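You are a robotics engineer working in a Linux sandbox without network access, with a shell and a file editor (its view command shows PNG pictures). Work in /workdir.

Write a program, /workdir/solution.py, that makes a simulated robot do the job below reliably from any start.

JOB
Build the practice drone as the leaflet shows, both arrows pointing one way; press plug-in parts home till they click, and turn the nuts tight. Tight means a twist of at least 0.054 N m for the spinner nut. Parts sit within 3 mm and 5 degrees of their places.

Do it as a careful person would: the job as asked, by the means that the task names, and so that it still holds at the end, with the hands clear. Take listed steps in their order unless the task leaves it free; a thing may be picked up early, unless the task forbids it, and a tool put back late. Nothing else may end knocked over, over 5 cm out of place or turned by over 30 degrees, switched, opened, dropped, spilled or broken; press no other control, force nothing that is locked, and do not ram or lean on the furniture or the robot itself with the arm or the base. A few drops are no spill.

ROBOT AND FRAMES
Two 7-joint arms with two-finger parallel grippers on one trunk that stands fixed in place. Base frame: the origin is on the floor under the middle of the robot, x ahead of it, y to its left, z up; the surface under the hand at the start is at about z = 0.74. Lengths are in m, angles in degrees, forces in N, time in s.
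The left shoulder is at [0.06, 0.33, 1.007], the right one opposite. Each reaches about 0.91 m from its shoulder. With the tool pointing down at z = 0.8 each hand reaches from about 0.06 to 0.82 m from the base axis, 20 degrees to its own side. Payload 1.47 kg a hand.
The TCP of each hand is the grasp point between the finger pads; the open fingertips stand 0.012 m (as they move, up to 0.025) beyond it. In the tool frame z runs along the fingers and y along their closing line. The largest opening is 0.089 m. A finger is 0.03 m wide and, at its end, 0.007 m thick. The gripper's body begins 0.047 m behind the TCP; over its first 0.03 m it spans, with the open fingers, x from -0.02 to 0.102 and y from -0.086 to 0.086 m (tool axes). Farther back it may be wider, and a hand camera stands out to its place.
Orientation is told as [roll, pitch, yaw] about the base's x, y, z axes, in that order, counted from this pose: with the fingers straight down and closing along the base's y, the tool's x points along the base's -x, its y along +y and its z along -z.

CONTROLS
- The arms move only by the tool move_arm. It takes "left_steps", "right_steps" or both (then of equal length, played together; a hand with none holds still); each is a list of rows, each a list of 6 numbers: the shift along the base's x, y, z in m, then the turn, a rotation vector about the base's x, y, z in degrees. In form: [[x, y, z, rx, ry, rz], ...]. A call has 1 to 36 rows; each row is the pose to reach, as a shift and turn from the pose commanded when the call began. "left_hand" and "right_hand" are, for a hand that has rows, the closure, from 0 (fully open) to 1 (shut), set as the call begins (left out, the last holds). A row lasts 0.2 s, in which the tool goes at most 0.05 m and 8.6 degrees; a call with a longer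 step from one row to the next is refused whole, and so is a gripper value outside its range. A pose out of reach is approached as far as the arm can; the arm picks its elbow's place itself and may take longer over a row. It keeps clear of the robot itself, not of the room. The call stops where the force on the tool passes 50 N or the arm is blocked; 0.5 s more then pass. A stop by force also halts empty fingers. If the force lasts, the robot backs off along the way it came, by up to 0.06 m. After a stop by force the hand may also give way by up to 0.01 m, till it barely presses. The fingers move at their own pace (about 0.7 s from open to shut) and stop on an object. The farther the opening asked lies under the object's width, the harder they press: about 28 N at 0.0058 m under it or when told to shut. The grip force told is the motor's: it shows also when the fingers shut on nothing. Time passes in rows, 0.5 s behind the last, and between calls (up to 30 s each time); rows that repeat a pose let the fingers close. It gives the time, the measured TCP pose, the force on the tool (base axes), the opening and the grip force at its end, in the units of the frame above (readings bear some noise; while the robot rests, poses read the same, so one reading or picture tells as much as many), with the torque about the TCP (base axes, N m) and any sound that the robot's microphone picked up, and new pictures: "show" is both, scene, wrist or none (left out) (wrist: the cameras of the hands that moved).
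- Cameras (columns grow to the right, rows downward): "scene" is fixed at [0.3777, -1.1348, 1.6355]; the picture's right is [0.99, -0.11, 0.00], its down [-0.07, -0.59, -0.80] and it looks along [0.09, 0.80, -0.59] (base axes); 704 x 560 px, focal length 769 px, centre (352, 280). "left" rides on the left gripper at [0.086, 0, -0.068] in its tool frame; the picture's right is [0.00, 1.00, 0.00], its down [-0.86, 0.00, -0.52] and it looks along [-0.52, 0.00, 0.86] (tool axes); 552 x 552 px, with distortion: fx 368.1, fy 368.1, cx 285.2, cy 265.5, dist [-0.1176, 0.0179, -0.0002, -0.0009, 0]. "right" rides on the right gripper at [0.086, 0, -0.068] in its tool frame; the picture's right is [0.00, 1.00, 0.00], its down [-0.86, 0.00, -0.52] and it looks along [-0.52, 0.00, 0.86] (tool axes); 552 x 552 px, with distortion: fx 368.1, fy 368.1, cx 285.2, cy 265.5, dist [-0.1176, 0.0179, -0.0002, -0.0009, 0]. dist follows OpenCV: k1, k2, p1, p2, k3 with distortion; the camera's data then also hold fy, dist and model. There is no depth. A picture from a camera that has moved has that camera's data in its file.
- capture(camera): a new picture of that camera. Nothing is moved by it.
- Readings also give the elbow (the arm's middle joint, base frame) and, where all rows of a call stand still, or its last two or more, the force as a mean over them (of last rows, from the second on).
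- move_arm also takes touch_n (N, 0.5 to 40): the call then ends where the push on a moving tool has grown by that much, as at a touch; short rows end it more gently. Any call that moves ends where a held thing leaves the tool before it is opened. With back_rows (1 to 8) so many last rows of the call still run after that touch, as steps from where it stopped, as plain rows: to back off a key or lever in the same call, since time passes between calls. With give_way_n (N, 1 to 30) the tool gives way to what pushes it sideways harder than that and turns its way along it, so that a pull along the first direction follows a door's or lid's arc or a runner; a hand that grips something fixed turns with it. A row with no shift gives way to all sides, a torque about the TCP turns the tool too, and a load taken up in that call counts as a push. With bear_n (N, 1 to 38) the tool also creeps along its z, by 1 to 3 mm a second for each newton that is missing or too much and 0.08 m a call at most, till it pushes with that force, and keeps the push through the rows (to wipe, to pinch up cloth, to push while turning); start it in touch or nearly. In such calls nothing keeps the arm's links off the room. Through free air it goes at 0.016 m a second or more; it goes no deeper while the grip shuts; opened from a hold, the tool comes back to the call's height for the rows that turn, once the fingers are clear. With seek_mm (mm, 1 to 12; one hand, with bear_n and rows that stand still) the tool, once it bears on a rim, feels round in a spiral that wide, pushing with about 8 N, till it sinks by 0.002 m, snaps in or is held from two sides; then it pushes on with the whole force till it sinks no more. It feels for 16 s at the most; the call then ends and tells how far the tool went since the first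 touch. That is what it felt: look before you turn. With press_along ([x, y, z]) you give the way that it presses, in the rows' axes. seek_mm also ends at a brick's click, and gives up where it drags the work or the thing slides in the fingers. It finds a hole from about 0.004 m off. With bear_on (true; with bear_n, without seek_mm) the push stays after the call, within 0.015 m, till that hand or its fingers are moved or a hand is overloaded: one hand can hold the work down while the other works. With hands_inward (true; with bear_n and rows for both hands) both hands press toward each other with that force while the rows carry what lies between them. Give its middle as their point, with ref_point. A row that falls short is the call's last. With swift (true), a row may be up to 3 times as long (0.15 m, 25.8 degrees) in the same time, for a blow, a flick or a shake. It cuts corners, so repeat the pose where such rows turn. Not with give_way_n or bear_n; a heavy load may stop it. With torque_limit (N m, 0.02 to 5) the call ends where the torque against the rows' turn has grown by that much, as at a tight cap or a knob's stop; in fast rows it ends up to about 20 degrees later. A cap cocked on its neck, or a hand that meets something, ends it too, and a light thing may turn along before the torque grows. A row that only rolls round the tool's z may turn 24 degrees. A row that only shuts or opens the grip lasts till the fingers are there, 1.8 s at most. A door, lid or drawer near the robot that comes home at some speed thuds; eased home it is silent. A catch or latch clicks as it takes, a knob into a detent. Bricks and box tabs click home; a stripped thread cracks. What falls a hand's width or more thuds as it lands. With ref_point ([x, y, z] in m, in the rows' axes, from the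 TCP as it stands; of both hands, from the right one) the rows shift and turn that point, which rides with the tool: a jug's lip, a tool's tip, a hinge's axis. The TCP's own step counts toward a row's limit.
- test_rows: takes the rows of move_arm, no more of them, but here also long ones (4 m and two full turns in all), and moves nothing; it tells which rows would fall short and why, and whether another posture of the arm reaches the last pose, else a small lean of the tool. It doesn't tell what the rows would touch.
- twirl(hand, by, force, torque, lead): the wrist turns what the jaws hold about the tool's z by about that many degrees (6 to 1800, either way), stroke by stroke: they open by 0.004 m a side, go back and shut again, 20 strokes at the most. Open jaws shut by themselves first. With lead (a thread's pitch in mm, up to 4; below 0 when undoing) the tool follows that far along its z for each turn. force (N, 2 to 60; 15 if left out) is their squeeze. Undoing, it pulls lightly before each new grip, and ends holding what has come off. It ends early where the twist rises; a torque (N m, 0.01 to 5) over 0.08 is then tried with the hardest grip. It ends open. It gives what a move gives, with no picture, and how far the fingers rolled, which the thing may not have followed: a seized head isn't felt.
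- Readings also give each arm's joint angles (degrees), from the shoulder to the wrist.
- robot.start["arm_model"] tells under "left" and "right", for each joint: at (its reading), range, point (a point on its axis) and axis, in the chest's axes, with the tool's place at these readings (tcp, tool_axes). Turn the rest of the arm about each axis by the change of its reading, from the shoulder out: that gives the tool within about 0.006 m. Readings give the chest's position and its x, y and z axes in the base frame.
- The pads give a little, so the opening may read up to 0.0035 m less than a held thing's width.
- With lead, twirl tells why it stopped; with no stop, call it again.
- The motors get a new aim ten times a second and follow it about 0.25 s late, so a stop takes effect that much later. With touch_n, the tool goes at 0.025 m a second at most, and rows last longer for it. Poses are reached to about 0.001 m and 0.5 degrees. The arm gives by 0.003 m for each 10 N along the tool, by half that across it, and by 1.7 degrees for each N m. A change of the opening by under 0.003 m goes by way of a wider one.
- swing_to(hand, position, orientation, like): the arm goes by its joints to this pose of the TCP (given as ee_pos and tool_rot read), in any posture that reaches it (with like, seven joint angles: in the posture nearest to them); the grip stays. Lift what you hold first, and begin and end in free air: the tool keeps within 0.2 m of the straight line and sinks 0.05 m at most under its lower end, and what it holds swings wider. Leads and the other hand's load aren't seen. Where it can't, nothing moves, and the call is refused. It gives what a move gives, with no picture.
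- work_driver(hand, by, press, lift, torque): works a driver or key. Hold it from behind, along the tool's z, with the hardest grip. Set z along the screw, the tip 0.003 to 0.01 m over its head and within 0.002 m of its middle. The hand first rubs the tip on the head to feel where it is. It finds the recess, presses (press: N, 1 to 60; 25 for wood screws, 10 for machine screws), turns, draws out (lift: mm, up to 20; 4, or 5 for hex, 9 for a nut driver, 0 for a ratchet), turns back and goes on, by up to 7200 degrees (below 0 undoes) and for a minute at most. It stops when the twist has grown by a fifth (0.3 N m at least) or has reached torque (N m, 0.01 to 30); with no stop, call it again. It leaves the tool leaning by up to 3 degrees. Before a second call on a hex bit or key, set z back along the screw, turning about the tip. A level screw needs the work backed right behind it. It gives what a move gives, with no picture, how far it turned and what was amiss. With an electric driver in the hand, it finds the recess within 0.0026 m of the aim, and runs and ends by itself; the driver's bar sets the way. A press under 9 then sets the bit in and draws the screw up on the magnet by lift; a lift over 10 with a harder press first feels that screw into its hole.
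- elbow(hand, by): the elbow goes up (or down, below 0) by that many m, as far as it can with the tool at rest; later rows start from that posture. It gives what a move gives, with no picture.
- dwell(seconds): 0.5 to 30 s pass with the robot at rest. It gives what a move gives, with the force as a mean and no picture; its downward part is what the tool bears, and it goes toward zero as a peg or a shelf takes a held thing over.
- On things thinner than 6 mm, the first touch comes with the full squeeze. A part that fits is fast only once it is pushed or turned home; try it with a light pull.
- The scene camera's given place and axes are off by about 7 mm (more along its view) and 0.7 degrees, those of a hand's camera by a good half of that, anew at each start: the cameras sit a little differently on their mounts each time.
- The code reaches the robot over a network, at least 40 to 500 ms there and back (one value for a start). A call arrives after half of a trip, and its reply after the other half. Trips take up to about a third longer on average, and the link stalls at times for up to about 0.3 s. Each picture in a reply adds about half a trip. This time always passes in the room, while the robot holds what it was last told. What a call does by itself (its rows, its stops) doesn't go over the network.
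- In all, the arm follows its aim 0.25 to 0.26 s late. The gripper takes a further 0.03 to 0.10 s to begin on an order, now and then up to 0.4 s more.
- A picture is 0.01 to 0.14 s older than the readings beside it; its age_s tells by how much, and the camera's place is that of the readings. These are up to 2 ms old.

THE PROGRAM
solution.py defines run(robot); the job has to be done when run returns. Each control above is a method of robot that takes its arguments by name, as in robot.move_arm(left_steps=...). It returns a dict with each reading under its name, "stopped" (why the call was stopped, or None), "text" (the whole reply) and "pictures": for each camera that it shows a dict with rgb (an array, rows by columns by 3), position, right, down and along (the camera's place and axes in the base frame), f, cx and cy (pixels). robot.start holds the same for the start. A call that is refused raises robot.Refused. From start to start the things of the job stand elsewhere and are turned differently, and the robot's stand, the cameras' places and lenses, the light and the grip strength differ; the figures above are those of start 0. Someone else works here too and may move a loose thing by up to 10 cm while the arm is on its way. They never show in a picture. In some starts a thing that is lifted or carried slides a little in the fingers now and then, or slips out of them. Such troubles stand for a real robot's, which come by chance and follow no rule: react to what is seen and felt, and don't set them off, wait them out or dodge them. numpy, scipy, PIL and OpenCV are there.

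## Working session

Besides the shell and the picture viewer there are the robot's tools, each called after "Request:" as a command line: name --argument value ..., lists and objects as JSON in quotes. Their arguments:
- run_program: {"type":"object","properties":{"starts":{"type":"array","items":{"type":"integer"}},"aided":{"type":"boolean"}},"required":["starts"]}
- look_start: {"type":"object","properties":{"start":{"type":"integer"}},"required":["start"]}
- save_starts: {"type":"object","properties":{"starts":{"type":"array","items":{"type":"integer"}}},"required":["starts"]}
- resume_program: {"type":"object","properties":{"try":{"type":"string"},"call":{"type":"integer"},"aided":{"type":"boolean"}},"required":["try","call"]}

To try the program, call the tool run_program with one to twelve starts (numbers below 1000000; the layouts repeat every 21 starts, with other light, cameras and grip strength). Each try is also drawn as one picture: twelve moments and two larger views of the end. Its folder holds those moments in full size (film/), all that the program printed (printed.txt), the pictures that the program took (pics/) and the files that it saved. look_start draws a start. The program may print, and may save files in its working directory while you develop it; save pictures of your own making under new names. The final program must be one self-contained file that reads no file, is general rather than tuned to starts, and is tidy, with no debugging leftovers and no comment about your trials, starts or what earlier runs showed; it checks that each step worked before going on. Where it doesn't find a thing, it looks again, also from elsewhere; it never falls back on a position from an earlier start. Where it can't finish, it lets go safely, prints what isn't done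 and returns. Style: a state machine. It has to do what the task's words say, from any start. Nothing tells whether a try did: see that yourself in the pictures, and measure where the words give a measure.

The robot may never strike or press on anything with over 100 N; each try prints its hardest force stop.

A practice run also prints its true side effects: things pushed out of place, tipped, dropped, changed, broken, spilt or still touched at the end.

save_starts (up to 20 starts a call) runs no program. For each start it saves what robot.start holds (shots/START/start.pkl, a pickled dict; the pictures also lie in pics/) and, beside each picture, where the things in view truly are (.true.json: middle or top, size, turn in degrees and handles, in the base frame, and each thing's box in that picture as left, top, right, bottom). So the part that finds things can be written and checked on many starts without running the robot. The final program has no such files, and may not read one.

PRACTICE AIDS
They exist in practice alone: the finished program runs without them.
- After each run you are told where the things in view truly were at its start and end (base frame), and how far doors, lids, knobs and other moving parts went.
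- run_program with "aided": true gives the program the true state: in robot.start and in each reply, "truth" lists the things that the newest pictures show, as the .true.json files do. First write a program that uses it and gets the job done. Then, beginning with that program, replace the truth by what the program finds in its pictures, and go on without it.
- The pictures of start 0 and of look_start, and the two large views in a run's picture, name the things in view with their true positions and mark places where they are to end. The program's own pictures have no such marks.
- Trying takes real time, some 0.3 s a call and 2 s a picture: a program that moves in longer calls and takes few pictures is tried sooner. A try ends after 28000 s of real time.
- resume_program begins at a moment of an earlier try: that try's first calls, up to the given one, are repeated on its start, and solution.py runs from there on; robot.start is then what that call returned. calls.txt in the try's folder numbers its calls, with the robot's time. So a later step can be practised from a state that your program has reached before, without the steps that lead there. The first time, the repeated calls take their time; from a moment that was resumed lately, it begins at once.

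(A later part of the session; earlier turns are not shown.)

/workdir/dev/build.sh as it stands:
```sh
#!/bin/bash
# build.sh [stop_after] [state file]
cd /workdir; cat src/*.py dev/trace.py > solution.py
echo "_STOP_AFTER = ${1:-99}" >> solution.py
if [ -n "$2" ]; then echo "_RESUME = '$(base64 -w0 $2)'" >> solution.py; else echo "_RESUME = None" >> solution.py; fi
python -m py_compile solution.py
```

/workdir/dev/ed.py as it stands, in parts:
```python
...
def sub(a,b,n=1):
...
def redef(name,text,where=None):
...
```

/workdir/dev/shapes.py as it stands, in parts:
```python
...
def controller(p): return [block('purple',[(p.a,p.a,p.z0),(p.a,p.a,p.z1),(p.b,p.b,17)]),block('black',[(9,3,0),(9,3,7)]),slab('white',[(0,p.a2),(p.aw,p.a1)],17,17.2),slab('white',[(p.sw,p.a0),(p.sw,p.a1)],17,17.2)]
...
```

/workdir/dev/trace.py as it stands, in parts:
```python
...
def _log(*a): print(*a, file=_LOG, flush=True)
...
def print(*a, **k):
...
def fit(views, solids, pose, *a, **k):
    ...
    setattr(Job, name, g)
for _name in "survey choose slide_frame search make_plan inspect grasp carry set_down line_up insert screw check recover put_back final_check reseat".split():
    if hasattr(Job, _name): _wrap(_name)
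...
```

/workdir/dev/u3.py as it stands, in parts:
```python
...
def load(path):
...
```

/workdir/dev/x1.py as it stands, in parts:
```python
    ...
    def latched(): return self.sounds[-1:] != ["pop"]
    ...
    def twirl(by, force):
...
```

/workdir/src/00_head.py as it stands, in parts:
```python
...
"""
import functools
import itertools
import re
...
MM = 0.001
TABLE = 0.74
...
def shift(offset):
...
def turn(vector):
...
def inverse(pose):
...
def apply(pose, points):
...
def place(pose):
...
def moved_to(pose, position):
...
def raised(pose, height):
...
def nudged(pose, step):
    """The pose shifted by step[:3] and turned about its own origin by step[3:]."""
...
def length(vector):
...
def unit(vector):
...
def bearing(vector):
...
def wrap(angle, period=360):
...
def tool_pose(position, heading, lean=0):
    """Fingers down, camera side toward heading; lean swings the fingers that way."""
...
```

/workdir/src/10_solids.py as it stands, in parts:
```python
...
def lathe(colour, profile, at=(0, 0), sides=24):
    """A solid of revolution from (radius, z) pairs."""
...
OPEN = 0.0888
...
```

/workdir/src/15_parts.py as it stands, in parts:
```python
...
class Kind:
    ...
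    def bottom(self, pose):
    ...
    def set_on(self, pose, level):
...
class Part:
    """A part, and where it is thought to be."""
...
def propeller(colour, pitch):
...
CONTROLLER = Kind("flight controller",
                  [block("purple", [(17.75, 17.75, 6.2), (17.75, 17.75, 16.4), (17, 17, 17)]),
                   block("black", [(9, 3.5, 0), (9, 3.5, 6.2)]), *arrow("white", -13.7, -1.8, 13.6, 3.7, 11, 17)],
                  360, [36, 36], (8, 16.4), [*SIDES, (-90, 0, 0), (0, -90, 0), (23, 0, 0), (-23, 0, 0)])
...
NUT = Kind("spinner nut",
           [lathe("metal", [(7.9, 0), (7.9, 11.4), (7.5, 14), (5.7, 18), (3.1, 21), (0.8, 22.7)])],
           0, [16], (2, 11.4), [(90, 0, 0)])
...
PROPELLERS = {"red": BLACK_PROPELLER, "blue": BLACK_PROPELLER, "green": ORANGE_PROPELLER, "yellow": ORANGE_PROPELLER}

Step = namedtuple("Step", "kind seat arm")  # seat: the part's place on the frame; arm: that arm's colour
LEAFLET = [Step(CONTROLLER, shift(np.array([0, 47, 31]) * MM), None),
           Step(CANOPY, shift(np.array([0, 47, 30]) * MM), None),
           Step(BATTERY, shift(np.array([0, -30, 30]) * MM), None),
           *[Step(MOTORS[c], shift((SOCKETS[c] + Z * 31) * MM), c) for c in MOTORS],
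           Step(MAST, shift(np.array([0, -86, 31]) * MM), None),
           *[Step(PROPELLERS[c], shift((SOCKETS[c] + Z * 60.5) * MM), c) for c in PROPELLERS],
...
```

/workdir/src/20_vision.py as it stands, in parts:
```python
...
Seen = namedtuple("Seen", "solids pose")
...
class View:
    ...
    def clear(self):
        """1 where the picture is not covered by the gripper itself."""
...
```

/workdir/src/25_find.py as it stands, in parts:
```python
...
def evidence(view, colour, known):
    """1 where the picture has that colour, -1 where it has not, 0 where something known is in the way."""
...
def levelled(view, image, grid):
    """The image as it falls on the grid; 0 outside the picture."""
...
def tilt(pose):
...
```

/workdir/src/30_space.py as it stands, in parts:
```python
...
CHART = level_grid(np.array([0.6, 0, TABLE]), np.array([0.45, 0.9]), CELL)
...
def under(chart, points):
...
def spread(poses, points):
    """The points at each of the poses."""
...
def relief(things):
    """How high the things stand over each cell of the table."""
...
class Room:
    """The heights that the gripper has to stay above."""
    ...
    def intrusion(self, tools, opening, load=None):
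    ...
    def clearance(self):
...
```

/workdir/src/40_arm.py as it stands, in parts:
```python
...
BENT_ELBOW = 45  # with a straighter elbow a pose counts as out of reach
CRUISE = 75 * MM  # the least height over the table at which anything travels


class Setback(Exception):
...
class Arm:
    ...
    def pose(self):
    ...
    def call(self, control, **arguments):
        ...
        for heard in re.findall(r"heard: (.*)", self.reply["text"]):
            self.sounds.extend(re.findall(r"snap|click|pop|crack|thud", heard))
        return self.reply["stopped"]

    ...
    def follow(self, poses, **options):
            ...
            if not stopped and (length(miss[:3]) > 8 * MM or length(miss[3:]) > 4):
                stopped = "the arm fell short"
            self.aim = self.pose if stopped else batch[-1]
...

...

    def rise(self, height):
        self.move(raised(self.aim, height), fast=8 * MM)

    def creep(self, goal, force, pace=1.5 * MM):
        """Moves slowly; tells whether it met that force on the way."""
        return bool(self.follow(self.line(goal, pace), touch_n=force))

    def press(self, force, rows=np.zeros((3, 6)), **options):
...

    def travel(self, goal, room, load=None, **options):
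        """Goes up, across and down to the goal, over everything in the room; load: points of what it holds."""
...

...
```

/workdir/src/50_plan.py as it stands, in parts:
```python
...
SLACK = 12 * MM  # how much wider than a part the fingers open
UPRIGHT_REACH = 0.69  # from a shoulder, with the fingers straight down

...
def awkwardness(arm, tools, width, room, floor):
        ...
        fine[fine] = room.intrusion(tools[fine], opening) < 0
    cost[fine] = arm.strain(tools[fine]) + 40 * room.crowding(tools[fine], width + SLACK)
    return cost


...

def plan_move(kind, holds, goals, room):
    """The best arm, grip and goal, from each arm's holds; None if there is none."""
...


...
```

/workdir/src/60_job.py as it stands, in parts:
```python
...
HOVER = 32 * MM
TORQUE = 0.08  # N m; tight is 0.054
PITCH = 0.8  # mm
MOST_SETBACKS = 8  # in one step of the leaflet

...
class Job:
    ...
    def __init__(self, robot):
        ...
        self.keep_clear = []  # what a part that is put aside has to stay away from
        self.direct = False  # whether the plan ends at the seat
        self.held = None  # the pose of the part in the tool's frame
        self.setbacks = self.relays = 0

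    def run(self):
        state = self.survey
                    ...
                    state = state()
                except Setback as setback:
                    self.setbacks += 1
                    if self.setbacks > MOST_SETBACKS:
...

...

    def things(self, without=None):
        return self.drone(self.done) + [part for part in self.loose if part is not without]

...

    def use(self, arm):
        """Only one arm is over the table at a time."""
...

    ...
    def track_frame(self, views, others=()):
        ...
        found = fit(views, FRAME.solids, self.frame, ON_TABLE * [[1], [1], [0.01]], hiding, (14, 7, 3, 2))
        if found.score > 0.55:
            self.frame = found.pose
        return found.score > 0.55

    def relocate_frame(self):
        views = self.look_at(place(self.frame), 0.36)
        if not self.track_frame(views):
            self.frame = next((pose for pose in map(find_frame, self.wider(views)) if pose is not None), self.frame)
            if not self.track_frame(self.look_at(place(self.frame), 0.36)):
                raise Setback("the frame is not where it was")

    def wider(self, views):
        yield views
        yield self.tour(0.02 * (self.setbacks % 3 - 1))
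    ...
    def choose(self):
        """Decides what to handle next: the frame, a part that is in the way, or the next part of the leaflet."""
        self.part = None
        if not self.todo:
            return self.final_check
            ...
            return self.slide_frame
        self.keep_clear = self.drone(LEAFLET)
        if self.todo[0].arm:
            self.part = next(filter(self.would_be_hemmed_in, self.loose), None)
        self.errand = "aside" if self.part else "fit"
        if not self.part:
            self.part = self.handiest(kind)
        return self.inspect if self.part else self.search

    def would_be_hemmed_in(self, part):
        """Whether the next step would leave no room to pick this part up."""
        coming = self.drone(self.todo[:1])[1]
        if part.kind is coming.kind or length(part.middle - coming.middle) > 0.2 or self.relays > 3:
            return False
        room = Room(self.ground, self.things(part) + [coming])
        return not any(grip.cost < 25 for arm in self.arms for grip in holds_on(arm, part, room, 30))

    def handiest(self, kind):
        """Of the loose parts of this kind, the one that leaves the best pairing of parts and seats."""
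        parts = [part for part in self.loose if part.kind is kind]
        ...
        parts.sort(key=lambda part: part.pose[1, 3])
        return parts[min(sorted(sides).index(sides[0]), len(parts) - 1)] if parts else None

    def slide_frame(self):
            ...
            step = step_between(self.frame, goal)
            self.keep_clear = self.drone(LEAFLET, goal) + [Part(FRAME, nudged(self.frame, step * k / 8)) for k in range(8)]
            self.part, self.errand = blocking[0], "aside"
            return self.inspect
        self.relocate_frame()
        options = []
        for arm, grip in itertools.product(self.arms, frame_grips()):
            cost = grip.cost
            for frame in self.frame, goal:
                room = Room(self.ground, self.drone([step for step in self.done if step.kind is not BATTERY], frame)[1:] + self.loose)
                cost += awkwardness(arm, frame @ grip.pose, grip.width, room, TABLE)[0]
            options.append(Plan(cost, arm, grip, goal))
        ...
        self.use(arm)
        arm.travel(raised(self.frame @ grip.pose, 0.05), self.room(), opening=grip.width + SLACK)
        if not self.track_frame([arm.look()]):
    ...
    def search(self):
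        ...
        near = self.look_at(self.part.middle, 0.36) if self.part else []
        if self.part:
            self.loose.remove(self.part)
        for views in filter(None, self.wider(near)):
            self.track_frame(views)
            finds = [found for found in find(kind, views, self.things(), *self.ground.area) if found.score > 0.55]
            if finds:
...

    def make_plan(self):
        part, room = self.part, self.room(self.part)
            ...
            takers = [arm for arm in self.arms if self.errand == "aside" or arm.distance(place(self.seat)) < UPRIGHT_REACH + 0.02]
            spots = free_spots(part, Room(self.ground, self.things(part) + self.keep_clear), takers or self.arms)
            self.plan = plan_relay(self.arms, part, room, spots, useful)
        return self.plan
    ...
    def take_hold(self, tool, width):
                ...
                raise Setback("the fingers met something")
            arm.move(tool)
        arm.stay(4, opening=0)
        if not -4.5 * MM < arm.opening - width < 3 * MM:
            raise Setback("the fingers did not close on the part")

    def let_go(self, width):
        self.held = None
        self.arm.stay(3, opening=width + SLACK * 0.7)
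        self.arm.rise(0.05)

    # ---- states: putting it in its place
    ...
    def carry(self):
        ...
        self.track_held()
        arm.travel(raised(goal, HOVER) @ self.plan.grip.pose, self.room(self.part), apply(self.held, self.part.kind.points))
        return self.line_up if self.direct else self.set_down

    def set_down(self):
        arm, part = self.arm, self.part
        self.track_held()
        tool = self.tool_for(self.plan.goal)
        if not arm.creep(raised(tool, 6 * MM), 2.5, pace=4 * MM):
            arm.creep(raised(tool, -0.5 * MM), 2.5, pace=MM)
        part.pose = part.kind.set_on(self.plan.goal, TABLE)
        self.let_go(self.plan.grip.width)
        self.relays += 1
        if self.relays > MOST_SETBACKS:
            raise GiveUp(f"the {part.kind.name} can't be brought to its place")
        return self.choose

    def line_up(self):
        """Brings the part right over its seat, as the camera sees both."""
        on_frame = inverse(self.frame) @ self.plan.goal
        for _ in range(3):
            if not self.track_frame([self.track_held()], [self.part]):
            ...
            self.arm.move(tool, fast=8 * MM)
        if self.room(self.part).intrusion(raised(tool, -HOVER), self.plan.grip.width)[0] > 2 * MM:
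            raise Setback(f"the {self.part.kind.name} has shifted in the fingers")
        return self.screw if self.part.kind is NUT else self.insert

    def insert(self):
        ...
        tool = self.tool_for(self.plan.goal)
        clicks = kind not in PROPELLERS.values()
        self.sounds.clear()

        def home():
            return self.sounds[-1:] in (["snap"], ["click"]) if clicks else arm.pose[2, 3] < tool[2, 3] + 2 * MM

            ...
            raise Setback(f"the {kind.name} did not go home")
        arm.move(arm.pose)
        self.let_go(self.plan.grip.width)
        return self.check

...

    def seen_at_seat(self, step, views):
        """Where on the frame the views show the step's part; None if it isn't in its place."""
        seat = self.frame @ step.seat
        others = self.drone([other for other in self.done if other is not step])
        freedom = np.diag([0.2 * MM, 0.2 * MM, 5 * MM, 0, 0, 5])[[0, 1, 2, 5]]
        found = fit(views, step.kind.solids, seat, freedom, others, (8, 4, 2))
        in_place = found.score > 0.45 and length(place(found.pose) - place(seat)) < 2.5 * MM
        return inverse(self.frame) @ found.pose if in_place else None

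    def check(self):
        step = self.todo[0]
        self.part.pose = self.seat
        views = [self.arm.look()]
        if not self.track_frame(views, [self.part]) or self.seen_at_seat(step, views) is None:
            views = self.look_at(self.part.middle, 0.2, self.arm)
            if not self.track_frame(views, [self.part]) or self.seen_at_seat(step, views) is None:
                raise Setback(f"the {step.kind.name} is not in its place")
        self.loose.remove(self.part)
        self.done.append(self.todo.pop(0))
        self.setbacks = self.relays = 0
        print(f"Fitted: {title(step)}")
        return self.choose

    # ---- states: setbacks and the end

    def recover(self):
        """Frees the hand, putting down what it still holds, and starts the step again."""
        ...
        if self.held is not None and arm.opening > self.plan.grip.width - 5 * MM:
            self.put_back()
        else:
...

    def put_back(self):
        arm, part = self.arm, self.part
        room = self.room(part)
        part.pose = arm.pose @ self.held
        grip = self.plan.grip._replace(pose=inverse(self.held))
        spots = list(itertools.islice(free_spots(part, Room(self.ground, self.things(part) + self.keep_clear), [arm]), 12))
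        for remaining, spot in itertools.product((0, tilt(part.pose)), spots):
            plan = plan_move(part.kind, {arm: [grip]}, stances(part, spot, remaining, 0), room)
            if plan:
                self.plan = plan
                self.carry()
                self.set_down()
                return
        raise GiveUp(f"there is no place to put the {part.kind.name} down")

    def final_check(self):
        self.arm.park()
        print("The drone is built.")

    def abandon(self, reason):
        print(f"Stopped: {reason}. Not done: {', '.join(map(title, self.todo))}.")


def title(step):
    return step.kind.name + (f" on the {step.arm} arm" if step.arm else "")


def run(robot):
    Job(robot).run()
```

View /workdir/tmp/p.png

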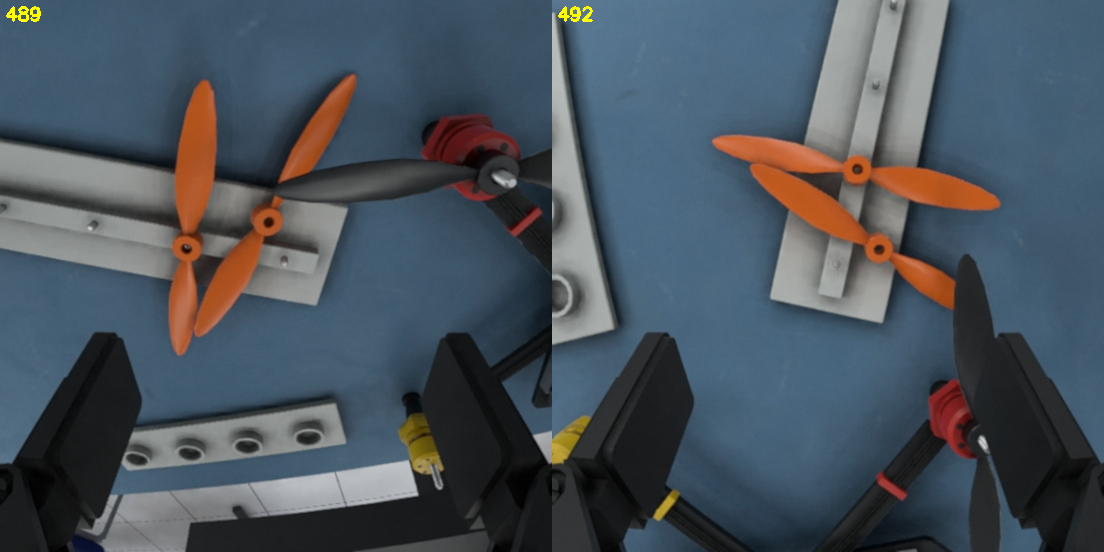

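```bash
cd /workdir && cp -r src tmp/src_ctx4 && cat > tmp/e1.py <<'E'
import sys;sys.path.insert(0,'dev')
from ed import *
# reach is judged a little above the pose, so that the hand can leave again
sub("    cost[fine] = arm.strain(tools[fine]) + 40","    cost[fine] = arm.strain(raised(tools[fine], CLEAR)) + 40")
sub('UPRIGHT_REACH = 0.69  # from a shoulder, with the fingers straight down','UPRIGHT_REACH = 0.685  # from a shoulder, with the fingers straight down\nCLEAR = 50 * MM  # how far the hand rises from a part that it has let go')
sub('''            self.sounds.extend(re.findall(r"snap|click|pop|crack|thud", heard))''','''            self.sounds.extend(re.findall(r"snap|click|pop", heard))''')
sub('''                stopped = "the arm fell short"''','''                stopped = FELL_SHORT''')
sub('''CRUISE = 75 * MM  # the least height over the table at which anything travels
''','''CRUISE = 75 * MM  # the least height over the table at which anything travels
FELL_SHORT = "the arm fell short"
''')
redef('rise','''
    def rise(self, height):
        """Goes up by that height, or as far as the arm reaches."""
        stopped = self.follow(self.line(raised(self.aim, height), 8 * MM))
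        if stopped not in (None, FELL_SHORT):
            raise Setback(stopped)
''')
sub('''    def travel(self, goal''','''    def twirl(self, by, squeeze):
        """Turns a nut down its thread. Tells how far the fingers went, and whether they met the torque."""
        stopped = self.call("twirl", hand=self.hand, by=by, force=squeeze, torque=TORQUE, lead=PITCH)
        self.aim = self.pose
        return self.reply.get("fingers rolled", 0), "twist" in (stopped or "")

    def travel(self, goal''')
sub('''TORQUE = 0.08  # N m; tight is 0.054
PITCH = 0.8  # mm
''','')
sub('''FELL_SHORT = "the arm fell short"
''','''TORQUE = 0.08  # N m, for the nuts; tight is 0.054
PITCH = 0.8  # mm, of their thread
FELL_SHORT = "the arm fell short"
''')
redef('free_spots','''
def free_spots(part, space, givers, takers):
    """Bare spots for the part that a giver and a taker reach, the roomy and near ones first."""
    radius = length(part.kind.points[:, :2]).max()
    give, take = (np.min([abs(arm.distance(CHART) - 0.47) for arm in arms], axis=0) for arms in (givers, takers))
    merit = np.minimum(space - radius, 0.05) - 0.08 * length(CHART - place(part.pose)) - 0.05 * np.maximum(give, take)
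    merit[(space < min(radius, 0.03) + 0.015) | (give > 0.28) | (take > UPRIGHT_REACH - 0.48)] = -np.inf
    while merit.max() > -np.inf:
        spot = CHART[np.unravel_index(merit.argmax(), merit.shape)]
        merit[length(CHART - spot) < 0.06] = -np.inf
        yield spot
''')
redef('stances','''
def stances(part, space, spot, remaining, gap):
    """The part over the spot, in all turns that there is space for, raised toward upright till that much tilt remains."""
    axis = unit(np.cross(part.pose[:3, 2], Z)) if tilt(part.pose) < 170 else part.pose[:3, 0]
    attitude = turn(axis * (tilt(part.pose) - remaining)) @ moved_to(part.pose, 0) @ shift(-part.kind.middle)
    poses = [part.kind.set_on(shift(spot) @ turn(Z * yaw) @ attitude, TABLE + gap) for yaw in range(0, 360, 30)]
    return [pose for pose in poses if under(space, apply(pose, part.kind.points)).min() > 0.012]
''')
redef('plan_relay','''
def plan_relay(part, holds, takers, room, space, useful):
    """A way to stand the part on a free spot, in a pose that is useful; else to leave it handier than it is."""
    givers = [arm for arm in holds if holds[arm]]
    spots = list(itertools.islice(free_spots(part, space, givers, takers), 14)) if givers else []
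    slope, second_best = tilt(part.pose), None
    ways = [(0, 0)] if slope < 30 else [(0, 0), (0, 4 * MM), (15, 2 * MM), (slope, 0)] if slope < 135 else [(90, 0), (slope, 0)]
    for (remaining, gap), spot in itertools.product(ways, spots):
        goals = stances(part, space, spot, remaining, gap)
        if remaining > 30:
            nearest = min(givers, key=lambda arm: arm.distance(spot))
            goals.sort(key=lambda goal: goal[:3, 2] @ (spot - nearest.shoulder))
            del goals[2:]
        plan = goals and plan_move(part.kind, holds, goals, room)
        if plan and (slope > 30 or useful(Part(part.kind, plan.goal))):
            return plan
        second_best = second_best or plan
    return second_best or None
''')
open('src/60_job.py','a').write('\n')
redef('make_plan','''
    def space(self):
        """For each cell of the table, how much free space a part would have there."""
        return Room(self.ground, self.things(self.part) + self.keep_clear).clearance()

    def make_plan(self):
        part, room = self.part, self.room(self.part)

        def useful(moved):
            return self.errand == "aside" or plan_fitting(self.arms, moved, self.seat, room)

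        self.plan = self.errand == "fit" and useful(part)
        self.direct = bool(self.plan)
        if not self.direct:
            holds = {arm: holds_on(arm, part, room, 180) for arm in self.arms}
            takers = [arm for arm in self.arms if self.errand == "aside" or arm.distance(place(self.seat)) < UPRIGHT_REACH + 0.02]
            for arms in takers or self.arms, self.arms:
                self.plan = self.plan or plan_relay(part, holds, arms, room, self.space(), useful)
        return self.plan
''')
redef('put_back','''
    def put_back(self):
        """Stands what the hand holds on a free spot."""
        arm, part = self.arm, self.part
        part.pose = arm.pose @ self.held
        holds = {arm: [self.plan.grip._replace(pose=inverse(self.held))]}
        plan = plan_relay(part, holds, [arm], self.room(part), self.space(), bool)
        if not plan:
            raise GiveUp(f"there is no place to put the {part.kind.name} down")
        self.plan = plan
        self.carry()
        self.set_down()
''')
E
python tmp/e1.py; cat dev/dry.py; cat > dev/u5.py <<'E'
from u3 import *
job=load('runs/017_start24/state_0503.pkz');job.choose();p=job.make_plan();print(job.direct,p and (p.arm.hand,p.cost,p.grip.lean,place(p.goal)))
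job.part.pose=p.goal;p=job.make_plan();print(job.direct,p and (p.arm.hand,p.cost,p.grip.lean,place(p.goal)))
E
python dev/u5.py
```

```text
from u3 import *
def jobof(k):
    if os.path.exists(k): return load(k)
    job=load('runs/015_start31/state_0088.pkz')
    job.frame=pickle.load(open(f'tmp/cal_{k}.pkl','rb'))[0];job.ground.__dict__.update(pickle.load(open(f'tmp/ground_{k}.pkl','rb')))
    job.loose=[Part(KINDS_[n],p) for n,p in pickle.load(open(f'tmp/parts_{k}.pkl','rb'))];return job
if __name__=='__main__':
  for k in sys.argv[1:]:
    job=jobof(k);t0=time.time();out=f'== {k} frame {place(job.frame)[:2].round(2)}:'
    for it in range(40):
        if not job.todo: break
        st=job.choose().__name__
        if st=='slide_frame':
            goal,b=plan_slide(job.arms,job.frame,job.ground,job.loose)
            if not b:
                s=step_between(job.frame,goal);out+=f' SLIDE{(s[:2]*1e3).round()}{s[5]:.0f}'
                job.relocate_frame=lambda:None
                def use(a): raise GiveUp(a.hand)
                job.use=use
                try: job.slide_frame()
                except Exception as e: out+=f'({e})'
                job.frame=goal;continue
            job.slide_frame()
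        if not job.part: out+=' MISSING';job.done.append(job.todo.pop(0));continue
        p=job.make_plan();nm=job.part.kind.name.split();nm=nm[0][0]+nm[-1][:3]
        if not p: out+=f' {nm}:NOPLAN({place(job.part.pose).round(2)} {job.errand})';job.loose.remove(job.part);continue
        if job.direct: out+=f' {nm}:{p.arm.hand[0]}{p.grip.lean or ""}'+(f'(c{p.cost:.0f})' if p.cost>25 else '');job.loose.remove(job.part);job.done.append(job.todo.pop(0));job.relays=0
        else: out+=f' {nm}:{job.errand.upper()}-{p.arm.hand[0]}{p.grip.lean or ""}{place(p.goal)[:2].round(2)}t{tilt(p.goal):.0f}';job.part.pose=p.goal if tilt(p.goal)>30 else shift(np.r_[place(p.goal)[:2],TABLE])@turn(Z*bearing(p.goal[:3,0]));job.relays+=1
    print(out,f'{time.time()-t0:.0f}s',flush=True)
False ('left', np.float64(53.81842586226028), 20, array([ 0.582, -0.178,  0.74 ]))
True ('right', np.float64(9.744630321960107), 0, array([ 0.66596653, -0.12448678,  0.8005    ]))
```

```bash
cd /workdir && cat > tmp/e2.py <<'E'
import sys;sys.path.insert(0,'dev')
from ed import *
sub('''
Step = namedtuple(''','''SWEEP = [lathe("black", [(86, 0), (86, 8)])]  # the space that a spinning propeller takes

Step = namedtuple(''')
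sub('''        self.held = None  # the pose of the part in the tool's frame
''','''        self.held = None  # the pose of the part in the tool's frame
        self.seated = False  # whether the part has been left in its seat
        self.latches = {}  # for each plug-in place: whether its catch was last heard to take
''')
sub('''                except Setback as setback:
''','''                except (Setback, ValueError, IndexError, cv2.error) as setback:  # the latter: pictures that make no sense
''')
sub('''    def things(self, without=None):''','''    def finished(self, frame):
        """The space that the whole drone will take."""
        sweeps = [Seen(SWEEP, frame @ step.seat) for step in LEAFLET if step.kind in PROPELLERS.values()]
        return self.drone(LEAFLET, frame) + sweeps

    def things(self, without=None):''')
sub("self.keep_clear = self.drone(LEAFLET)\n","self.keep_clear = self.finished(self.frame)\n")
sub("self.keep_clear = self.drone(LEAFLET, goal) +","self.keep_clear = self.finished(goal) +")
redef('would_be_hemmed_in','''
    def would_be_hemmed_in(self, part):
        """Whether the next step (for a nut: any later one) would leave no room to pick this part up."""
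        step = self.todo[0]
        if part.kind is step.kind or length(part.middle - place(self.seat)) > 0.2 or self.relays > 4:
            return False
        coming = self.finished(self.frame) if part.kind is NUT else self.drone([step])
        room = Room(self.ground, self.things(part) + coming)
        return not any(grip.cost < 25 for arm in self.arms for grip in holds_on(arm, part, room, 30))
''')
sub('''    def use(self, arm):''','''    def latched(self):
        """Whether the catch at this step's place holds, by the last sound heard there."""
        where = self.todo[0].arm or self.todo[0].kind
        if self.sounds:
            self.latches[where] = self.sounds[-1] != "pop"
            self.sounds.clear()
        return self.latches.get(where, False)

    def use(self, arm):''')
sub('''        if found.score > 0.55:
            self.frame = found.pose
        return found.score > 0.55
''','''        if found.score > 0.55:
            self.frame = found.pose
            self.done = [self.as_spun(step, views) if step.kind in PROPELLERS.values() else step for step in self.done]
        return found.score > 0.55

    def as_spun(self, step, views):
        """The step, with its propeller turned as the views show it."""
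        poses = [step.seat @ turn(Z * yaw) for yaw in range(0, 180, 3)]
        blades = np.array([(x, y, 4.6) for x in np.r_[-70:-29:5, 30:71:5] for y in (-5, 0, 5)]) * MM
        points = spread(self.frame @ poses, blades)
        votes = sum(levelled(view, evidence(view, step.kind.colour, self.drone([])), points).sum(axis=1) for view in views)
        return step._replace(seat=poses[votes.argmax()]) if votes.max() > max(votes[0], 0) + 20 else step
''')
sub('''        self.part = None
        if not self.todo:''','''        self.part, self.seated = None, False
        if not self.todo:''')
sub("        self.arm.rise(0.05)\n","        self.arm.rise(CLEAR)\n")
sub("arm.travel(raised(self.frame @ grip.pose, 0.05), ","arm.travel(raised(self.frame @ grip.pose, CLEAR), ")
sub("self.room(self.part), apply(self.held, self.part.kind.points))","self.room(self.part), apply(self.held, self.part.kind.points), fast=20 * MM)")
redef('set_down','''
    def set_down(self):
        arm, part = self.arm, self.part
        self.track_held()
        tool = self.tool_for(self.plan.goal)
        if not arm.creep(raised(tool, 6 * MM), 2.5, pace=4 * MM):
            arm.creep(raised(tool, -0.5 * MM), 2.5, pace=MM)
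        if arm.pose[2, 3] > tool[2, 3] + 12 * MM:
            self.ground.top &= relief([Part(part.kind, self.plan.goal)]) == 0
            raise Setback("the spot is not free")
        part.pose = part.kind.set_on(self.plan.goal, TABLE)
        self.let_go(self.plan.grip.width)
        self.relays += 1
        if self.relays > MOST_RELAYS:
            raise GiveUp(f"the {part.kind.name} can't be brought to its place")
        return self.choose
''')
sub("MOST_SETBACKS = 8  # in one step of the leaflet","MOST_SETBACKS = MOST_RELAYS = 12  # in one step of the leaflet")
sub('''        if self.room(self.part).intrusion(raised(tool, -HOVER), self.plan.grip.width)[0] > 2 * MM:
            raise Setback(f"the {self.part.kind.name} has shifted in the fingers")
        return self.screw if self.part.kind is NUT else self.insert
''','''        grip = self.plan.grip
        shifted = length(place(self.held @ grip.pose)) > 3 * MM
        if shifted and self.room(self.part).intrusion(raised(tool, -HOVER), grip.width)[0] > 2 * MM:
            raise Setback(f"the {self.part.kind.name} has shifted in the fingers")
        return self.set_nut if self.part.kind is NUT else self.insert
''')
sub('''        clicks = kind not in PROPELLERS.values()
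        self.sounds.clear()
''','''        clicks = kind not in PROPELLERS.values()
''')
sub('''self.sounds[-1:] in (["snap"], ["click"]) if clicks''','''self.latched() if clicks''')
sub('''        arm.move(arm.pose)
        self.let_go(self.plan.grip.width)
''','''        self.held, self.seated = None, True
        arm.move(arm.pose)
        self.let_go(self.plan.grip.width)
''')
redef('screw','''
    def set_nut(self):
        """Lowers the nut till the tip of the shaft is well inside it."""
        arm, tool = self.arm, self.tool_for(self.plan.goal)

        def perched():
            return arm.pose[2, 3] > tool[2, 3] + 5.5 * MM

        arm.move(raised(tool, 14 * MM), fast=4 * MM)
        arm.creep(raised(tool, 3 * MM), 3, pace=MM)
        for width in 2, 3:
            if perched():
                arm.press(8, seek_mm=width)
        if perched():
            arm.rise(HOVER)
            raise Setback("the nut did not go onto its shaft")
        self.held, self.seated = None, True
        return self.tighten

    def return_to_nut(self):
        """Takes hold of the nut that was left on its shaft."""
        _, arm, grip, goal = self.plan
        self.use(arm)
        arm.travel(raised(moved_to(goal, place(self.seat)) @ grip.pose, CLEAR), self.room(), opening=grip.width + SLACK)
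        self.track_frame([arm.look()])
        self.seated = False
        self.take_hold(raised(moved_to(goal, place(self.seat)) @ grip.pose, 3 * MM), grip.width)
        self.seated = True
        return self.tighten

    def straddle_nut(self):
        """Opens the fingers round the nut and sets them upright, just over the propeller."""
        arm = self.arm
        arm.stay(3, opening=NUT.widths[0] + 8 * MM)
        height = (self.seat @ self.plan.grip.pose)[2, 3] + 2 * MM
        arm.move(tool_pose([*arm.aim[:2, 3], height], bearing(arm.aim[:3, 0])))

    def tighten(self):
        """Turns the nut to the torque, with a light squeeze while the thread catches. An early stop is tried twice."""
        turned, stops = 0, 0
        for _ in range(10):
            rolled, tight = self.arm.twirl(900, squeeze=12 if turned < 500 and not stops else 20)
            turned, stops = turned + rolled, stops + 1 if tight else 0
            if self.arm.opening < NUT.widths[0] - 5 * MM:
                self.seated = False
                raise Setback("the nut has left its shaft")
            self.straddle_nut()
            if stops > 1 or tight and turned > 1500:
                return self.press_motor
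        raise Setback("the nut does not get tight")

    def press_motor(self):
        """The nut may have drawn the motor out of its catch: turns it back into line, and presses it home beside the nut."""
        arm = self.arm
        self.close_on(NUT.widths[0])
        if not self.latched():
            arm.move(nudged(arm.aim, np.r_[0, 0, 0, Z * (3.5, 2, 5)[self.setbacks % 3]]))
        arm.stay(3, opening=NUT.widths[0] + 4 * MM)
        arm.press(10)
        if not self.latched():
            arm.press(16)
        arm.rise(CLEAR)
        if not self.latched():
            raise Setback("the motor did not click home again")
        return self.check
''')
sub('''            arm.move(tool)
        arm.stay(4, opening=0)
        if not -4.5 * MM < arm.opening - width < 3 * MM:''','''            arm.move(tool)
        self.close_on(width)

    def close_on(self, width):
        self.arm.stay(4, opening=0)
        if not -4.5 * MM < self.arm.opening - width < 3 * MM:''')
redef('seen_at_seat','''
    def seen_at_seat(self, step, views):
        """Whether the views show the step's part in its place."""
        if not self.track_frame(views, self.drone([step])[1:]):
            return False
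        step = next((other for other in self.done if title(other) == title(step)), step)
        seat = self.frame @ step.seat
        others = self.drone([other for other in self.done if other is not step])
        freedom = np.diag([0.2 * MM, 0.2 * MM, 5 * MM, 0, 0, 5])[[0, 1, 2, 5]]
        found = fit(views, step.kind.solids, seat, freedom, others, (8, 4, 2))
        return found.score > 0.45 and length(place(found.pose) - place(seat)) < 2.5 * MM

    def seen_closely(self, step):
        self.relocate_frame()
        return self.seen_at_seat(step, self.look_at(apply(self.frame @ step.seat, step.kind.middle), 0.2))
''')
redef('check','''
    def check(self):
        """Makes sure by sight and sound that the step is done."""
        step, views = self.todo[0], [self.arm.look()]
        self.part.pose = self.seat
        if step.kind in PROPELLERS.values():
            step = self.as_spun(step, views)
        fast = self.latched() or step.kind in PROPELLERS.values()
        if not fast or not (self.seen_at_seat(step, views) or self.seen_closely(step)):
            self.seated = step.kind is NUT
            raise Setback(f"the {step.kind.name} is not in its place")
        self.loose.remove(self.part)
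        self.todo, self.done = self.todo[1:], self.done + [step]
        self.setbacks = self.relays = 0
        print(f"Fitted: {title(step)}")
        return self.choose
''')
sub('''        self.relocate_frame()
        return self.choose

    def put_back''','''        self.relocate_frame()
        if self.seated:
            self.part.pose = self.seat
            return self.return_to_nut if self.part.kind is NUT else self.check
        return self.choose

    def put_back''')
redef('final_check','''
    def final_check(self):
        """Looks whether all parts have stayed in their places; the canopy hides the controller."""
        views = self.look_at(place(self.frame), 0.36)
        self.todo = [step for step in self.done
                     if step.kind is not CONTROLLER and not self.seen_at_seat(step, views) and not self.seen_closely(step)]
        if self.todo:
            raise GiveUp("not all parts have stayed in their places")
        self.arm.park()
        print("The drone is built.")
''')
redef('abandon','''
    def abandon(self, reason):
        """Lowers what the hand still holds till it rests on something, lets go and leaves."""
        print(f"Stopped: {reason}. Not done: {', '.join(map(title, self.todo)) or 'the last check'}.")
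        arm = self.arm
        with contextlib.suppress(Setback):
            if self.held is not None:
                arm.creep(raised(arm.aim, TABLE - self.part.kind.bottom(arm.aim @ self.held)), 2.5, pace=4 * MM)
            self.let_go(min(arm.opening, OPEN - SLACK))
            arm.park()
''')
sub("import functools\n","import contextlib\nimport functools\n")
sub("insert screw check recover put_back final_check reseat","insert set_nut return_to_nut tighten press_motor check recover put_back final_check")
E
python tmp/e2.py && cat src/*.py > tmp/all.py && python -m pyflakes tmp/all.py 2>&1 | head; cat >> dev/trace.py <<'E'
def _truth(job, tag):
    arm = job.arm
    ts = [t for t in arm.reply.get("truth") or [] if length(np.array(t["centre"][:2]) - place(job.frame @ job.done[-1].seat)[:2]) < .02 or "frame" in t["name"]]
    _log("   TRUTH", tag, [(t["name"][-5:], t["centre"], t["yaw"], t["tilt"]) for t in ts], [round(wrap(bearing((job.frame @ s.seat)[:3, 0]), 180)) for s in job.done if s.kind in PROPELLERS.values()])
_check = Job.check
def _checked(self):
    r = _check(self); _truth(self, "check"); return r
Job.check = _checked
E
cd /workdir; (OMP_NUM_THREADS=1 python dev/dry.py 21 22 23 24 25 26 27 28 > tmp/d1.txt 2>&1 & OMP_NUM_THREADS=1 python dev/dry.py 29 30 31 32 33 34 35 > tmp/d2.txt 2>&1; wait); cat tmp/d1.txt tmp/d2.txt
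```

```text
python3.13: No module named pyflakes
== 21 frame [0.55 0.03]: fcon:r ccan:r bbat:r rmot:l10 snut:ASIDE-r[ 0.6  -0.21]t0 snut:ASIDE-l[0.52 0.26]t0 gmot:l bmot:l ymot:l amas:r bpro:l10(c28) bpro:l opro:l opro:l snut:r snut:r snut:l snut:FIT-r10[0.55 0.24]t0 snut:l 18s
== 22 frame [0.61 0.17]: fcon:l ccan:r10(c33) bbat:l SLIDE[-105. -120.]0(left) rmot:l gmot:l bmot:l ymot:l amas:r bpro:l bpro:l opro:l opro:l snut:l snut:r snut:r snut:r 12s
== 23 frame [0.71 0.1 ]: fcon:ASIDE-l[0.62 0.29]t0 SLIDE[-135.  -60.]-10(left) fcon:l ccan:r bbat:r rmot:l snut:ASIDE-r[ 0.67 -0.21]t0 snut:ASIDE-r[ 0.53 -0.4 ]t0 snut:ASIDE-l[0.59 0.25]t0 gmot:r bmot:l ymot:l amas:r bpro:l25(c42) bpro:l10(c34) opro:l20(c41) opro:l(c26) snut:FIT-r37[0.65 0.28]t0 snut:l snut:r snut:r snut:l 20s
== 24 frame [ 0.66 -0.02]: SLIDE[-90.  30.]0(left) fcon:r ccan:r bbat:r rmot:l snut:ASIDE-r[ 0.64 -0.25]t0 gmot:l10 snut:ASIDE-r[ 0.51 -0.21]t0 bmot:l ymot:l amas:r bpro:l bpro:l opro:l25(c50) opro:l snut:FIT-r[ 0.45 -0.22]t0 snut:l snut:r snut:r snut:r 16s
== 25 frame [0.63 0.04]: fcon:l ccan:r bbat:r SLIDE[-90.  15.]-10(left) rmot:l gmot:l bmot:l snut:ASIDE-r[ 0.59 -0.22]t0 ymot:l amas:r bpro:l bpro:l opro:l opro:l snut:r snut:l snut:FIT-r[ 0.49 -0.13]t0 snut:l snut:r 16s
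== 26 frame [0.6  0.15]: fcon:l ccan:r bbat:r20(c29) SLIDE[-90. -15.]-10(left) rmot:l snut:ASIDE-l[ 0.55 -0.1 ]t0 gmot:l bmot:r ymot:l amas:l bpro:l bpro:l opro:l opro:l snut:r snut:r snut:r snut:l 14s
== 27 frame [ 0.53 -0.03]: fcon:r ccan:r bbat:r rmot:r gmot:l snut:ASIDE-r[ 0.58 -0.29]t0 snut:ASIDE-r[ 0.51 -0.22]t0 snut:ASIDE-r[ 0.51 -0.22]t0 snut:ASIDE-r[ 0.51 -0.22]t0 snut:ASIDE-r[ 0.51 -0.22]t0 bmot:l10 snut:ASIDE-r[ 0.51 -0.22]t0 snut:ASIDE-r[ 0.51 -0.22]t0 snut:ASIDE-r[ 0.51 -0.22]t0 snut:ASIDE-r[ 0.51 -0.22]t0 snut:ASIDE-r[ 0.51 -0.22]t0 ymot:l amas:r bpro:l snut:ASIDE-r[ 0.51 -0.22]t0 snut:ASIDE-r[ 0.51 -0.22]t0 snut:ASIDE-r[ 0.51 -0.22]t0 snut:ASIDE-r[ 0.51 -0.22]t0 snut:ASIDE-r[ 0.51 -0.22]t0 bpro:l10(c28) opro:l snut:ASIDE-r[ 0.51 -0.22]t0 snut:ASIDE-r[ 0.51 -0.22]t0 snut:ASIDE-r[ 0.51 -0.22]t0 snut:ASIDE-r[ 0.51 -0.22]t0 snut:ASIDE-r[ 0.51 -0.22]t0 opro:l snut:r snut:r snut:r snut:FIT-r10[ 0.73 -0.37]t0 snut:r 31s
== 28 frame [0.62 0.09]: fcon:l10 ccan:r10 bbat:r20(c30) SLIDE[-60. -15.]0(left) rmot:l snut:ASIDE-r[ 0.6  -0.15]t0 gmot:l snut:ASIDE-l[0.57 0.28]t0 bmot:l ymot:l amas:r bpro:l bpro:l opro:l10(c28) opro:l snut:FIT-r[ 0.56 -0.1 ]t0 snut:l snut:r snut:r snut:l 16s
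== 29 frame [0.56 0.1 ]: fcon:r ccan:r bbat:FIT-r20[ 0.71 -0.16]t0 bbat:r SLIDE[-30. -30.]-10(left) rmot:l snut:ASIDE-r[ 0.56 -0.18]t0 gmot:l bmot:l ymot:r amas:r bpro:l bpro:l opro:l opro:l snut:l snut:r snut:r snut:r 17s
== 30 frame [0.66 0.1 ]: fcon:r30(c41) ccan:r20(c35) bbat:r snut:ASIDE-r10[ 0.68 -0.25]t0 SLIDE[-90. -75.]0(left) rmot:l snut:ASIDE-r[ 0.68 -0.32]t0 gmot:l10 bmot:l ymot:l amas:r bpro:l bpro:l opro:l20(c42) opro:l snut:FIT-r10[0.57 0.23]t0 snut:FIT-r[ 0.46 -0.19]t0 snut:l snut:r snut:r snut:l 19s
== 31 frame [0.58 0.19]: fcon:l ccan:l bbat:l10 rmot:FIT-l37[0.5  0.56]t0 rmot:l gmot:l bmot:l ymot:l amas:l bpro:l bpro:l opro:l opro:l snut:r snut:l snut:FIT-r[ 0.58 -0.1 ]t0 snut:l snut:FIT-r[ 0.58 -0.1 ]t0 snut:l 15s
== 32 frame [0.71 0.1 ]: fcon:l ccan:r10 bmot:ASIDE-l[0.52 0.26]t0 snut:ASIDE-l[0.59 0.23]t0 SLIDE[-135.  -90.]-40(left) bbat:r20(c31) snut:ASIDE-r60[ 0.52 -0.45]t0 rmot:l gmot:l bmot:l ymot:l10 amas:r bpro:l bpro:l opro:l opro:l25(c44) snut:r snut:l snut:FIT-r10[0.52 0.25]t0 snut:l snut:r 17s
== 33 frame [0.54 0.  ]: fcon:r ccan:r bbat:r rmot:l snut:ASIDE-r[ 0.58 -0.22]t0 gmot:r snut:ASIDE-r[ 0.58 -0.29]t0 bmot:l ymot:l amas:l bpro:l bpro:l opro:l10(c31) opro:l snut:FIT-r[0.51 0.21]t0 snut:l snut:r snut:r snut:r 19s
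== 34 frame [0.54 0.01]: fcon:r10 ccan:r bbat:r SLIDE[-15.  60.]-20(left) rmot:l gmot:l bmot:l ymot:l amas:r(c26) bpro:l bpro:l opro:l opro:l snut:r snut:r snut:r snut:FIT-r20[ 0.57 -0.11]t0 snut:l 11s
== 35 frame [0.49 0.01]: fcon:l ccan:r bbat:r20(c34) snut:ASIDE-l[ 0.49 -0.19]t0 rmot:l gmot:l bmot:l snut:ASIDE-r[ 0.58 -0.23]t0 snut:NOPLAN([ 0.52 -0.26  0.75] aside) ymot:l amas:r bpro:l bpro:l opro:l opro:l snut:FIT-r37[ 0.51 -0.53]t15 snut:r snut:r snut:r MISSING 14s
```

```bash
cd /workdir && cat > tmp/e3.py <<'E'
import sys;sys.path.insert(0,'dev')
from ed import *
sub('''def plan_move(kind''','''def handy(arms, part, room):
    """Whether the part is easy to pick up."""
    return any(grip.cost < 25 for arm in arms for grip in holds_on(arm, part, room, 30))


def plan_move(kind''')
redef('would_be_hemmed_in','''
    def would_be_hemmed_in(self, part):
        """Whether the next step (for a nut: any later one) would leave little room to pick this part up."""
        step = self.todo[0]
        if part.kind is step.kind or length(part.middle - place(self.seat)) > 0.2 or self.cleared.count(part) > 1:
            return False
        coming = self.finished(self.frame) if part.kind is NUT else self.drone([step])
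        return not handy(self.arms, part, Room(self.ground, self.things(part) + coming))
''')
sub('''        if not self.part:
            self.part = self.handiest(kind)
''','''        if self.part:
            self.cleared.append(self.part)
        else:
            self.part = self.handiest(kind)
''')
sub('''        self.direct = False  #''','''        self.cleared = []  # the parts that were to be put aside, once for each try
        self.direct = False  #''')
redef('space','''
    def future_room(self):
        """The room without the part at hand, and with all that it has to keep clear of."""
        return Room(self.ground, self.things(self.part) + self.keep_clear)
''')
redef('make_plan','''
    def make_plan(self):
        part, room, future = self.part, self.room(self.part), self.future_room()
        fitting = self.errand == "fit"

        def useful(moved):
            return plan_fitting(self.arms, moved, self.seat, room) if fitting else handy(self.arms, moved, future)

        self.plan = fitting and useful(part)
        self.direct = bool(self.plan)
        if not self.direct:
            holds = {arm: holds_on(arm, part, room, 180) for arm in self.arms}
            takers = [arm for arm in self.arms if fitting and arm.distance(place(self.seat)) < UPRIGHT_REACH + 0.02]
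            for arms in filter(None, (takers, self.arms)):
                self.plan = self.plan or plan_relay(part, holds, arms, room, future.clearance(), useful)
        return self.plan
''')
sub("self.room(part), self.space(), bool)","self.room(part), self.future_room().clearance(), bool)")
sub('''        return parts[min(sorted(sides).index(sides[0]), len(parts) - 1)] if parts else None''','''        return parts[(sorted(sides).index(sides[0]) + self.setbacks // 4) % len(parts)] if parts else None''')
sub('''the one that leaves the best pairing of parts and seats."""''','''the one that leaves the best pairing with the seats; after setbacks, another."""''')
E
python tmp/e3.py; OMP_NUM_THREADS=1 python dev/dry.py 27; dev/build.sh
```

```text
== 27 frame [ 0.53 -0.03]: fcon:r ccan:r bbat:r rmot:r gmot:l snut:ASIDE-r[ 0.58 -0.29]t0 snut:ASIDE-r[ 0.58 -0.36]t0 bmot:l10 ymot:l amas:r bpro:l bpro:l10(c28) opro:l opro:l snut:r snut:r snut:r snut:FIT-r10[ 0.73 -0.37]t0 snut:r 19s
```

```bash
cd /workdir && cat >> solution.py <<'E'
_init = Job.__init__
def _short(self, robot):
    _init(self, robot); self.todo = [s for s in LEAFLET if s.arm == "red"]
Job.__init__ = _short
E
```

```text
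(no output)
```

Request:
run_program --starts '[21,33]' --aided true

```text
start 21: the program ran to its end; ended at 500 s after 165 calls; force stops 0; side effects: none; picture: runs/021_start21/film.png
truly, at the start (base frame, m): practice drone frame middle [0.551, 0.032, 0.761], turned 179.0 degrees; black propeller middle [0.612, 0.5, 0.761], turned 15.0 degrees; orange propeller middle [0.639, 0.395, 0.761], turned 15.0 degrees; black propeller middle [0.626, 0.448, 0.761], turned 15.0 degrees; orange propeller middle [0.653, 0.343, 0.761], turned 15.0 degrees; red motor middle [0.35, 0.47, 0.763], turned -163.0 degrees; green motor middle [0.46, 0.542, 0.763], turned -59.0 degrees; blue motor middle [0.602, 0.261, 0.763], turned -10.0 degrees; yellow motor middle [0.399, 0.606, 0.763], turned -96.0 degrees; spinner nut middle [0.392, -0.101, 0.751], turned 153.0 degrees; spinner nut middle [0.401, 0.048, 0.751], turned -93.0 degrees; spinner nut middle [0.365, -0.371, 0.751], turned -77.0 degrees; spinner nut middle [0.475, -0.283, 0.759], turned 132.0 degrees; flight controller middle [0.409, -0.439, 0.749], turned -69.0 degrees; white canopy middle [0.736, -0.418, 0.753], turned -136.0 degrees; flight battery middle [0.604, -0.191, 0.752], turned 95.0 degrees
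truly, at the end (base frame, m): practice drone frame middle [0.55, 0.032, 0.761], turned 179.0 degrees; black propeller middle [0.612, 0.5, 0.761], turned 15.0 degrees; orange propeller middle [0.639, 0.395, 0.761], turned 15.0 degrees; black propeller middle [0.654, -0.076, 0.805], turned 3.0 degrees; orange propeller middle [0.653, 0.343, 0.761], turned 15.0 degrees; red motor middle [0.654, -0.076, 0.794], turned 180.0 degrees; green motor middle [0.46, 0.542, 0.763], turned -59.0 degrees; blue motor middle [0.602, 0.261, 0.763], turned -10.0 degrees; yellow motor middle [0.399, 0.606, 0.763], turned -96.0 degrees; spinner nut middle [0.392, -0.101, 0.751], turned 153.0 degrees; spinner nut middle [0.401, 0.048, 0.751], turned -93.0 degrees; spinner nut middle [0.654, -0.076, 0.821], turned -40.0 degrees; spinner nut middle [0.475, -0.283, 0.759], turned 132.0 degrees; flight controller middle [0.409, -0.439, 0.749], turned -69.0 degrees; white canopy middle [0.736, -0.418, 0.753], turned -136.0 degrees; flight battery middle [0.604, -0.191, 0.752], turned 95.0 degrees
The drone is built.
done 3/16 sim 499.8 real 579

start 33: the program ran to its end; ended at 578 s after 204 calls; force stops 0; side effects: none; picture: runs/021_start33/film.png
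truly, at the start (base frame, m): practice drone frame middle [0.535, 0.001, 0.761], turned -85.0 degrees; black propeller middle [0.602, 0.414, 0.761], turned -1.0 degrees; orange propeller middle [0.601, 0.306, 0.761], turned -1.0 degrees; black propeller middle [0.602, 0.36, 0.761], turned -1.0 degrees; orange propeller middle [0.6, 0.252, 0.761], turned -1.0 degrees; red motor middle [0.514, 0.509, 0.763], turned 95.0 degrees; green motor middle [0.446, 0.175, 0.763], turned -2.0 degrees; blue motor middle [0.604, 0.184, 0.763], turned -107.0 degrees; yellow motor middle [0.76, 0.39, 0.763], turned -2.0 degrees; spinner nut middle [0.363, -0.462, 0.751], turned -135.0 degrees; spinner nut middle [0.362, -0.302, 0.751], turned 101.0 degrees; spinner nut middle [0.351, -0.07, 0.751], turned -79.0 degrees; spinner nut middle [0.533, -0.182, 0.751], turned 24.0 degrees; flight controller middle [0.355, -0.237, 0.749], turned -63.0 degrees; white canopy middle [0.651, -0.468, 0.753], turned 156.0 degrees; flight battery middle [0.664, -0.189, 0.752], turned 93.0 degrees
truly, at the end (base frame, m): practice drone frame middle [0.535, 0.003, 0.761], turned -85.0 degrees; black propeller middle [0.602, 0.414, 0.761], turned -1.0 degrees; orange propeller middle [0.601, 0.306, 0.761], turned -1.0 degrees; black propeller middle [0.632, 0.118, 0.805], turned -86.0 degrees; orange propeller middle [0.6, 0.252, 0.761], turned -1.0 degrees; red motor middle [0.632, 0.117, 0.794], turned 34.0 degrees; green motor middle [0.446, 0.175, 0.763], turned -2.0 degrees; blue motor middle [0.604, 0.184, 0.763], turned -107.0 degrees; yellow motor middle [0.76, 0.39, 0.763], turned -2.0 degrees; spinner nut middle [0.37, -0.012, 0.751], turned -75.0 degrees; spinner nut middle [0.632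, 0.117, 0.821], turned 77.0 degrees; spinner nut middle [0.351, -0.07, 0.751], turned -79.0 degrees; spinner nut middle [0.533, -0.182, 0.751], turned 24.0 degrees; flight controller middle [0.355, -0.237, 0.749], turned -63.0 degrees; white canopy middle [0.651, -0.468, 0.753], turned 156.0 degrees; flight battery middle [0.664, -0.189, 0.752], turned 93.0 degrees
Trying again: the arm fell short
The drone is built.
done 3/16 sim 578.4 real 644
```

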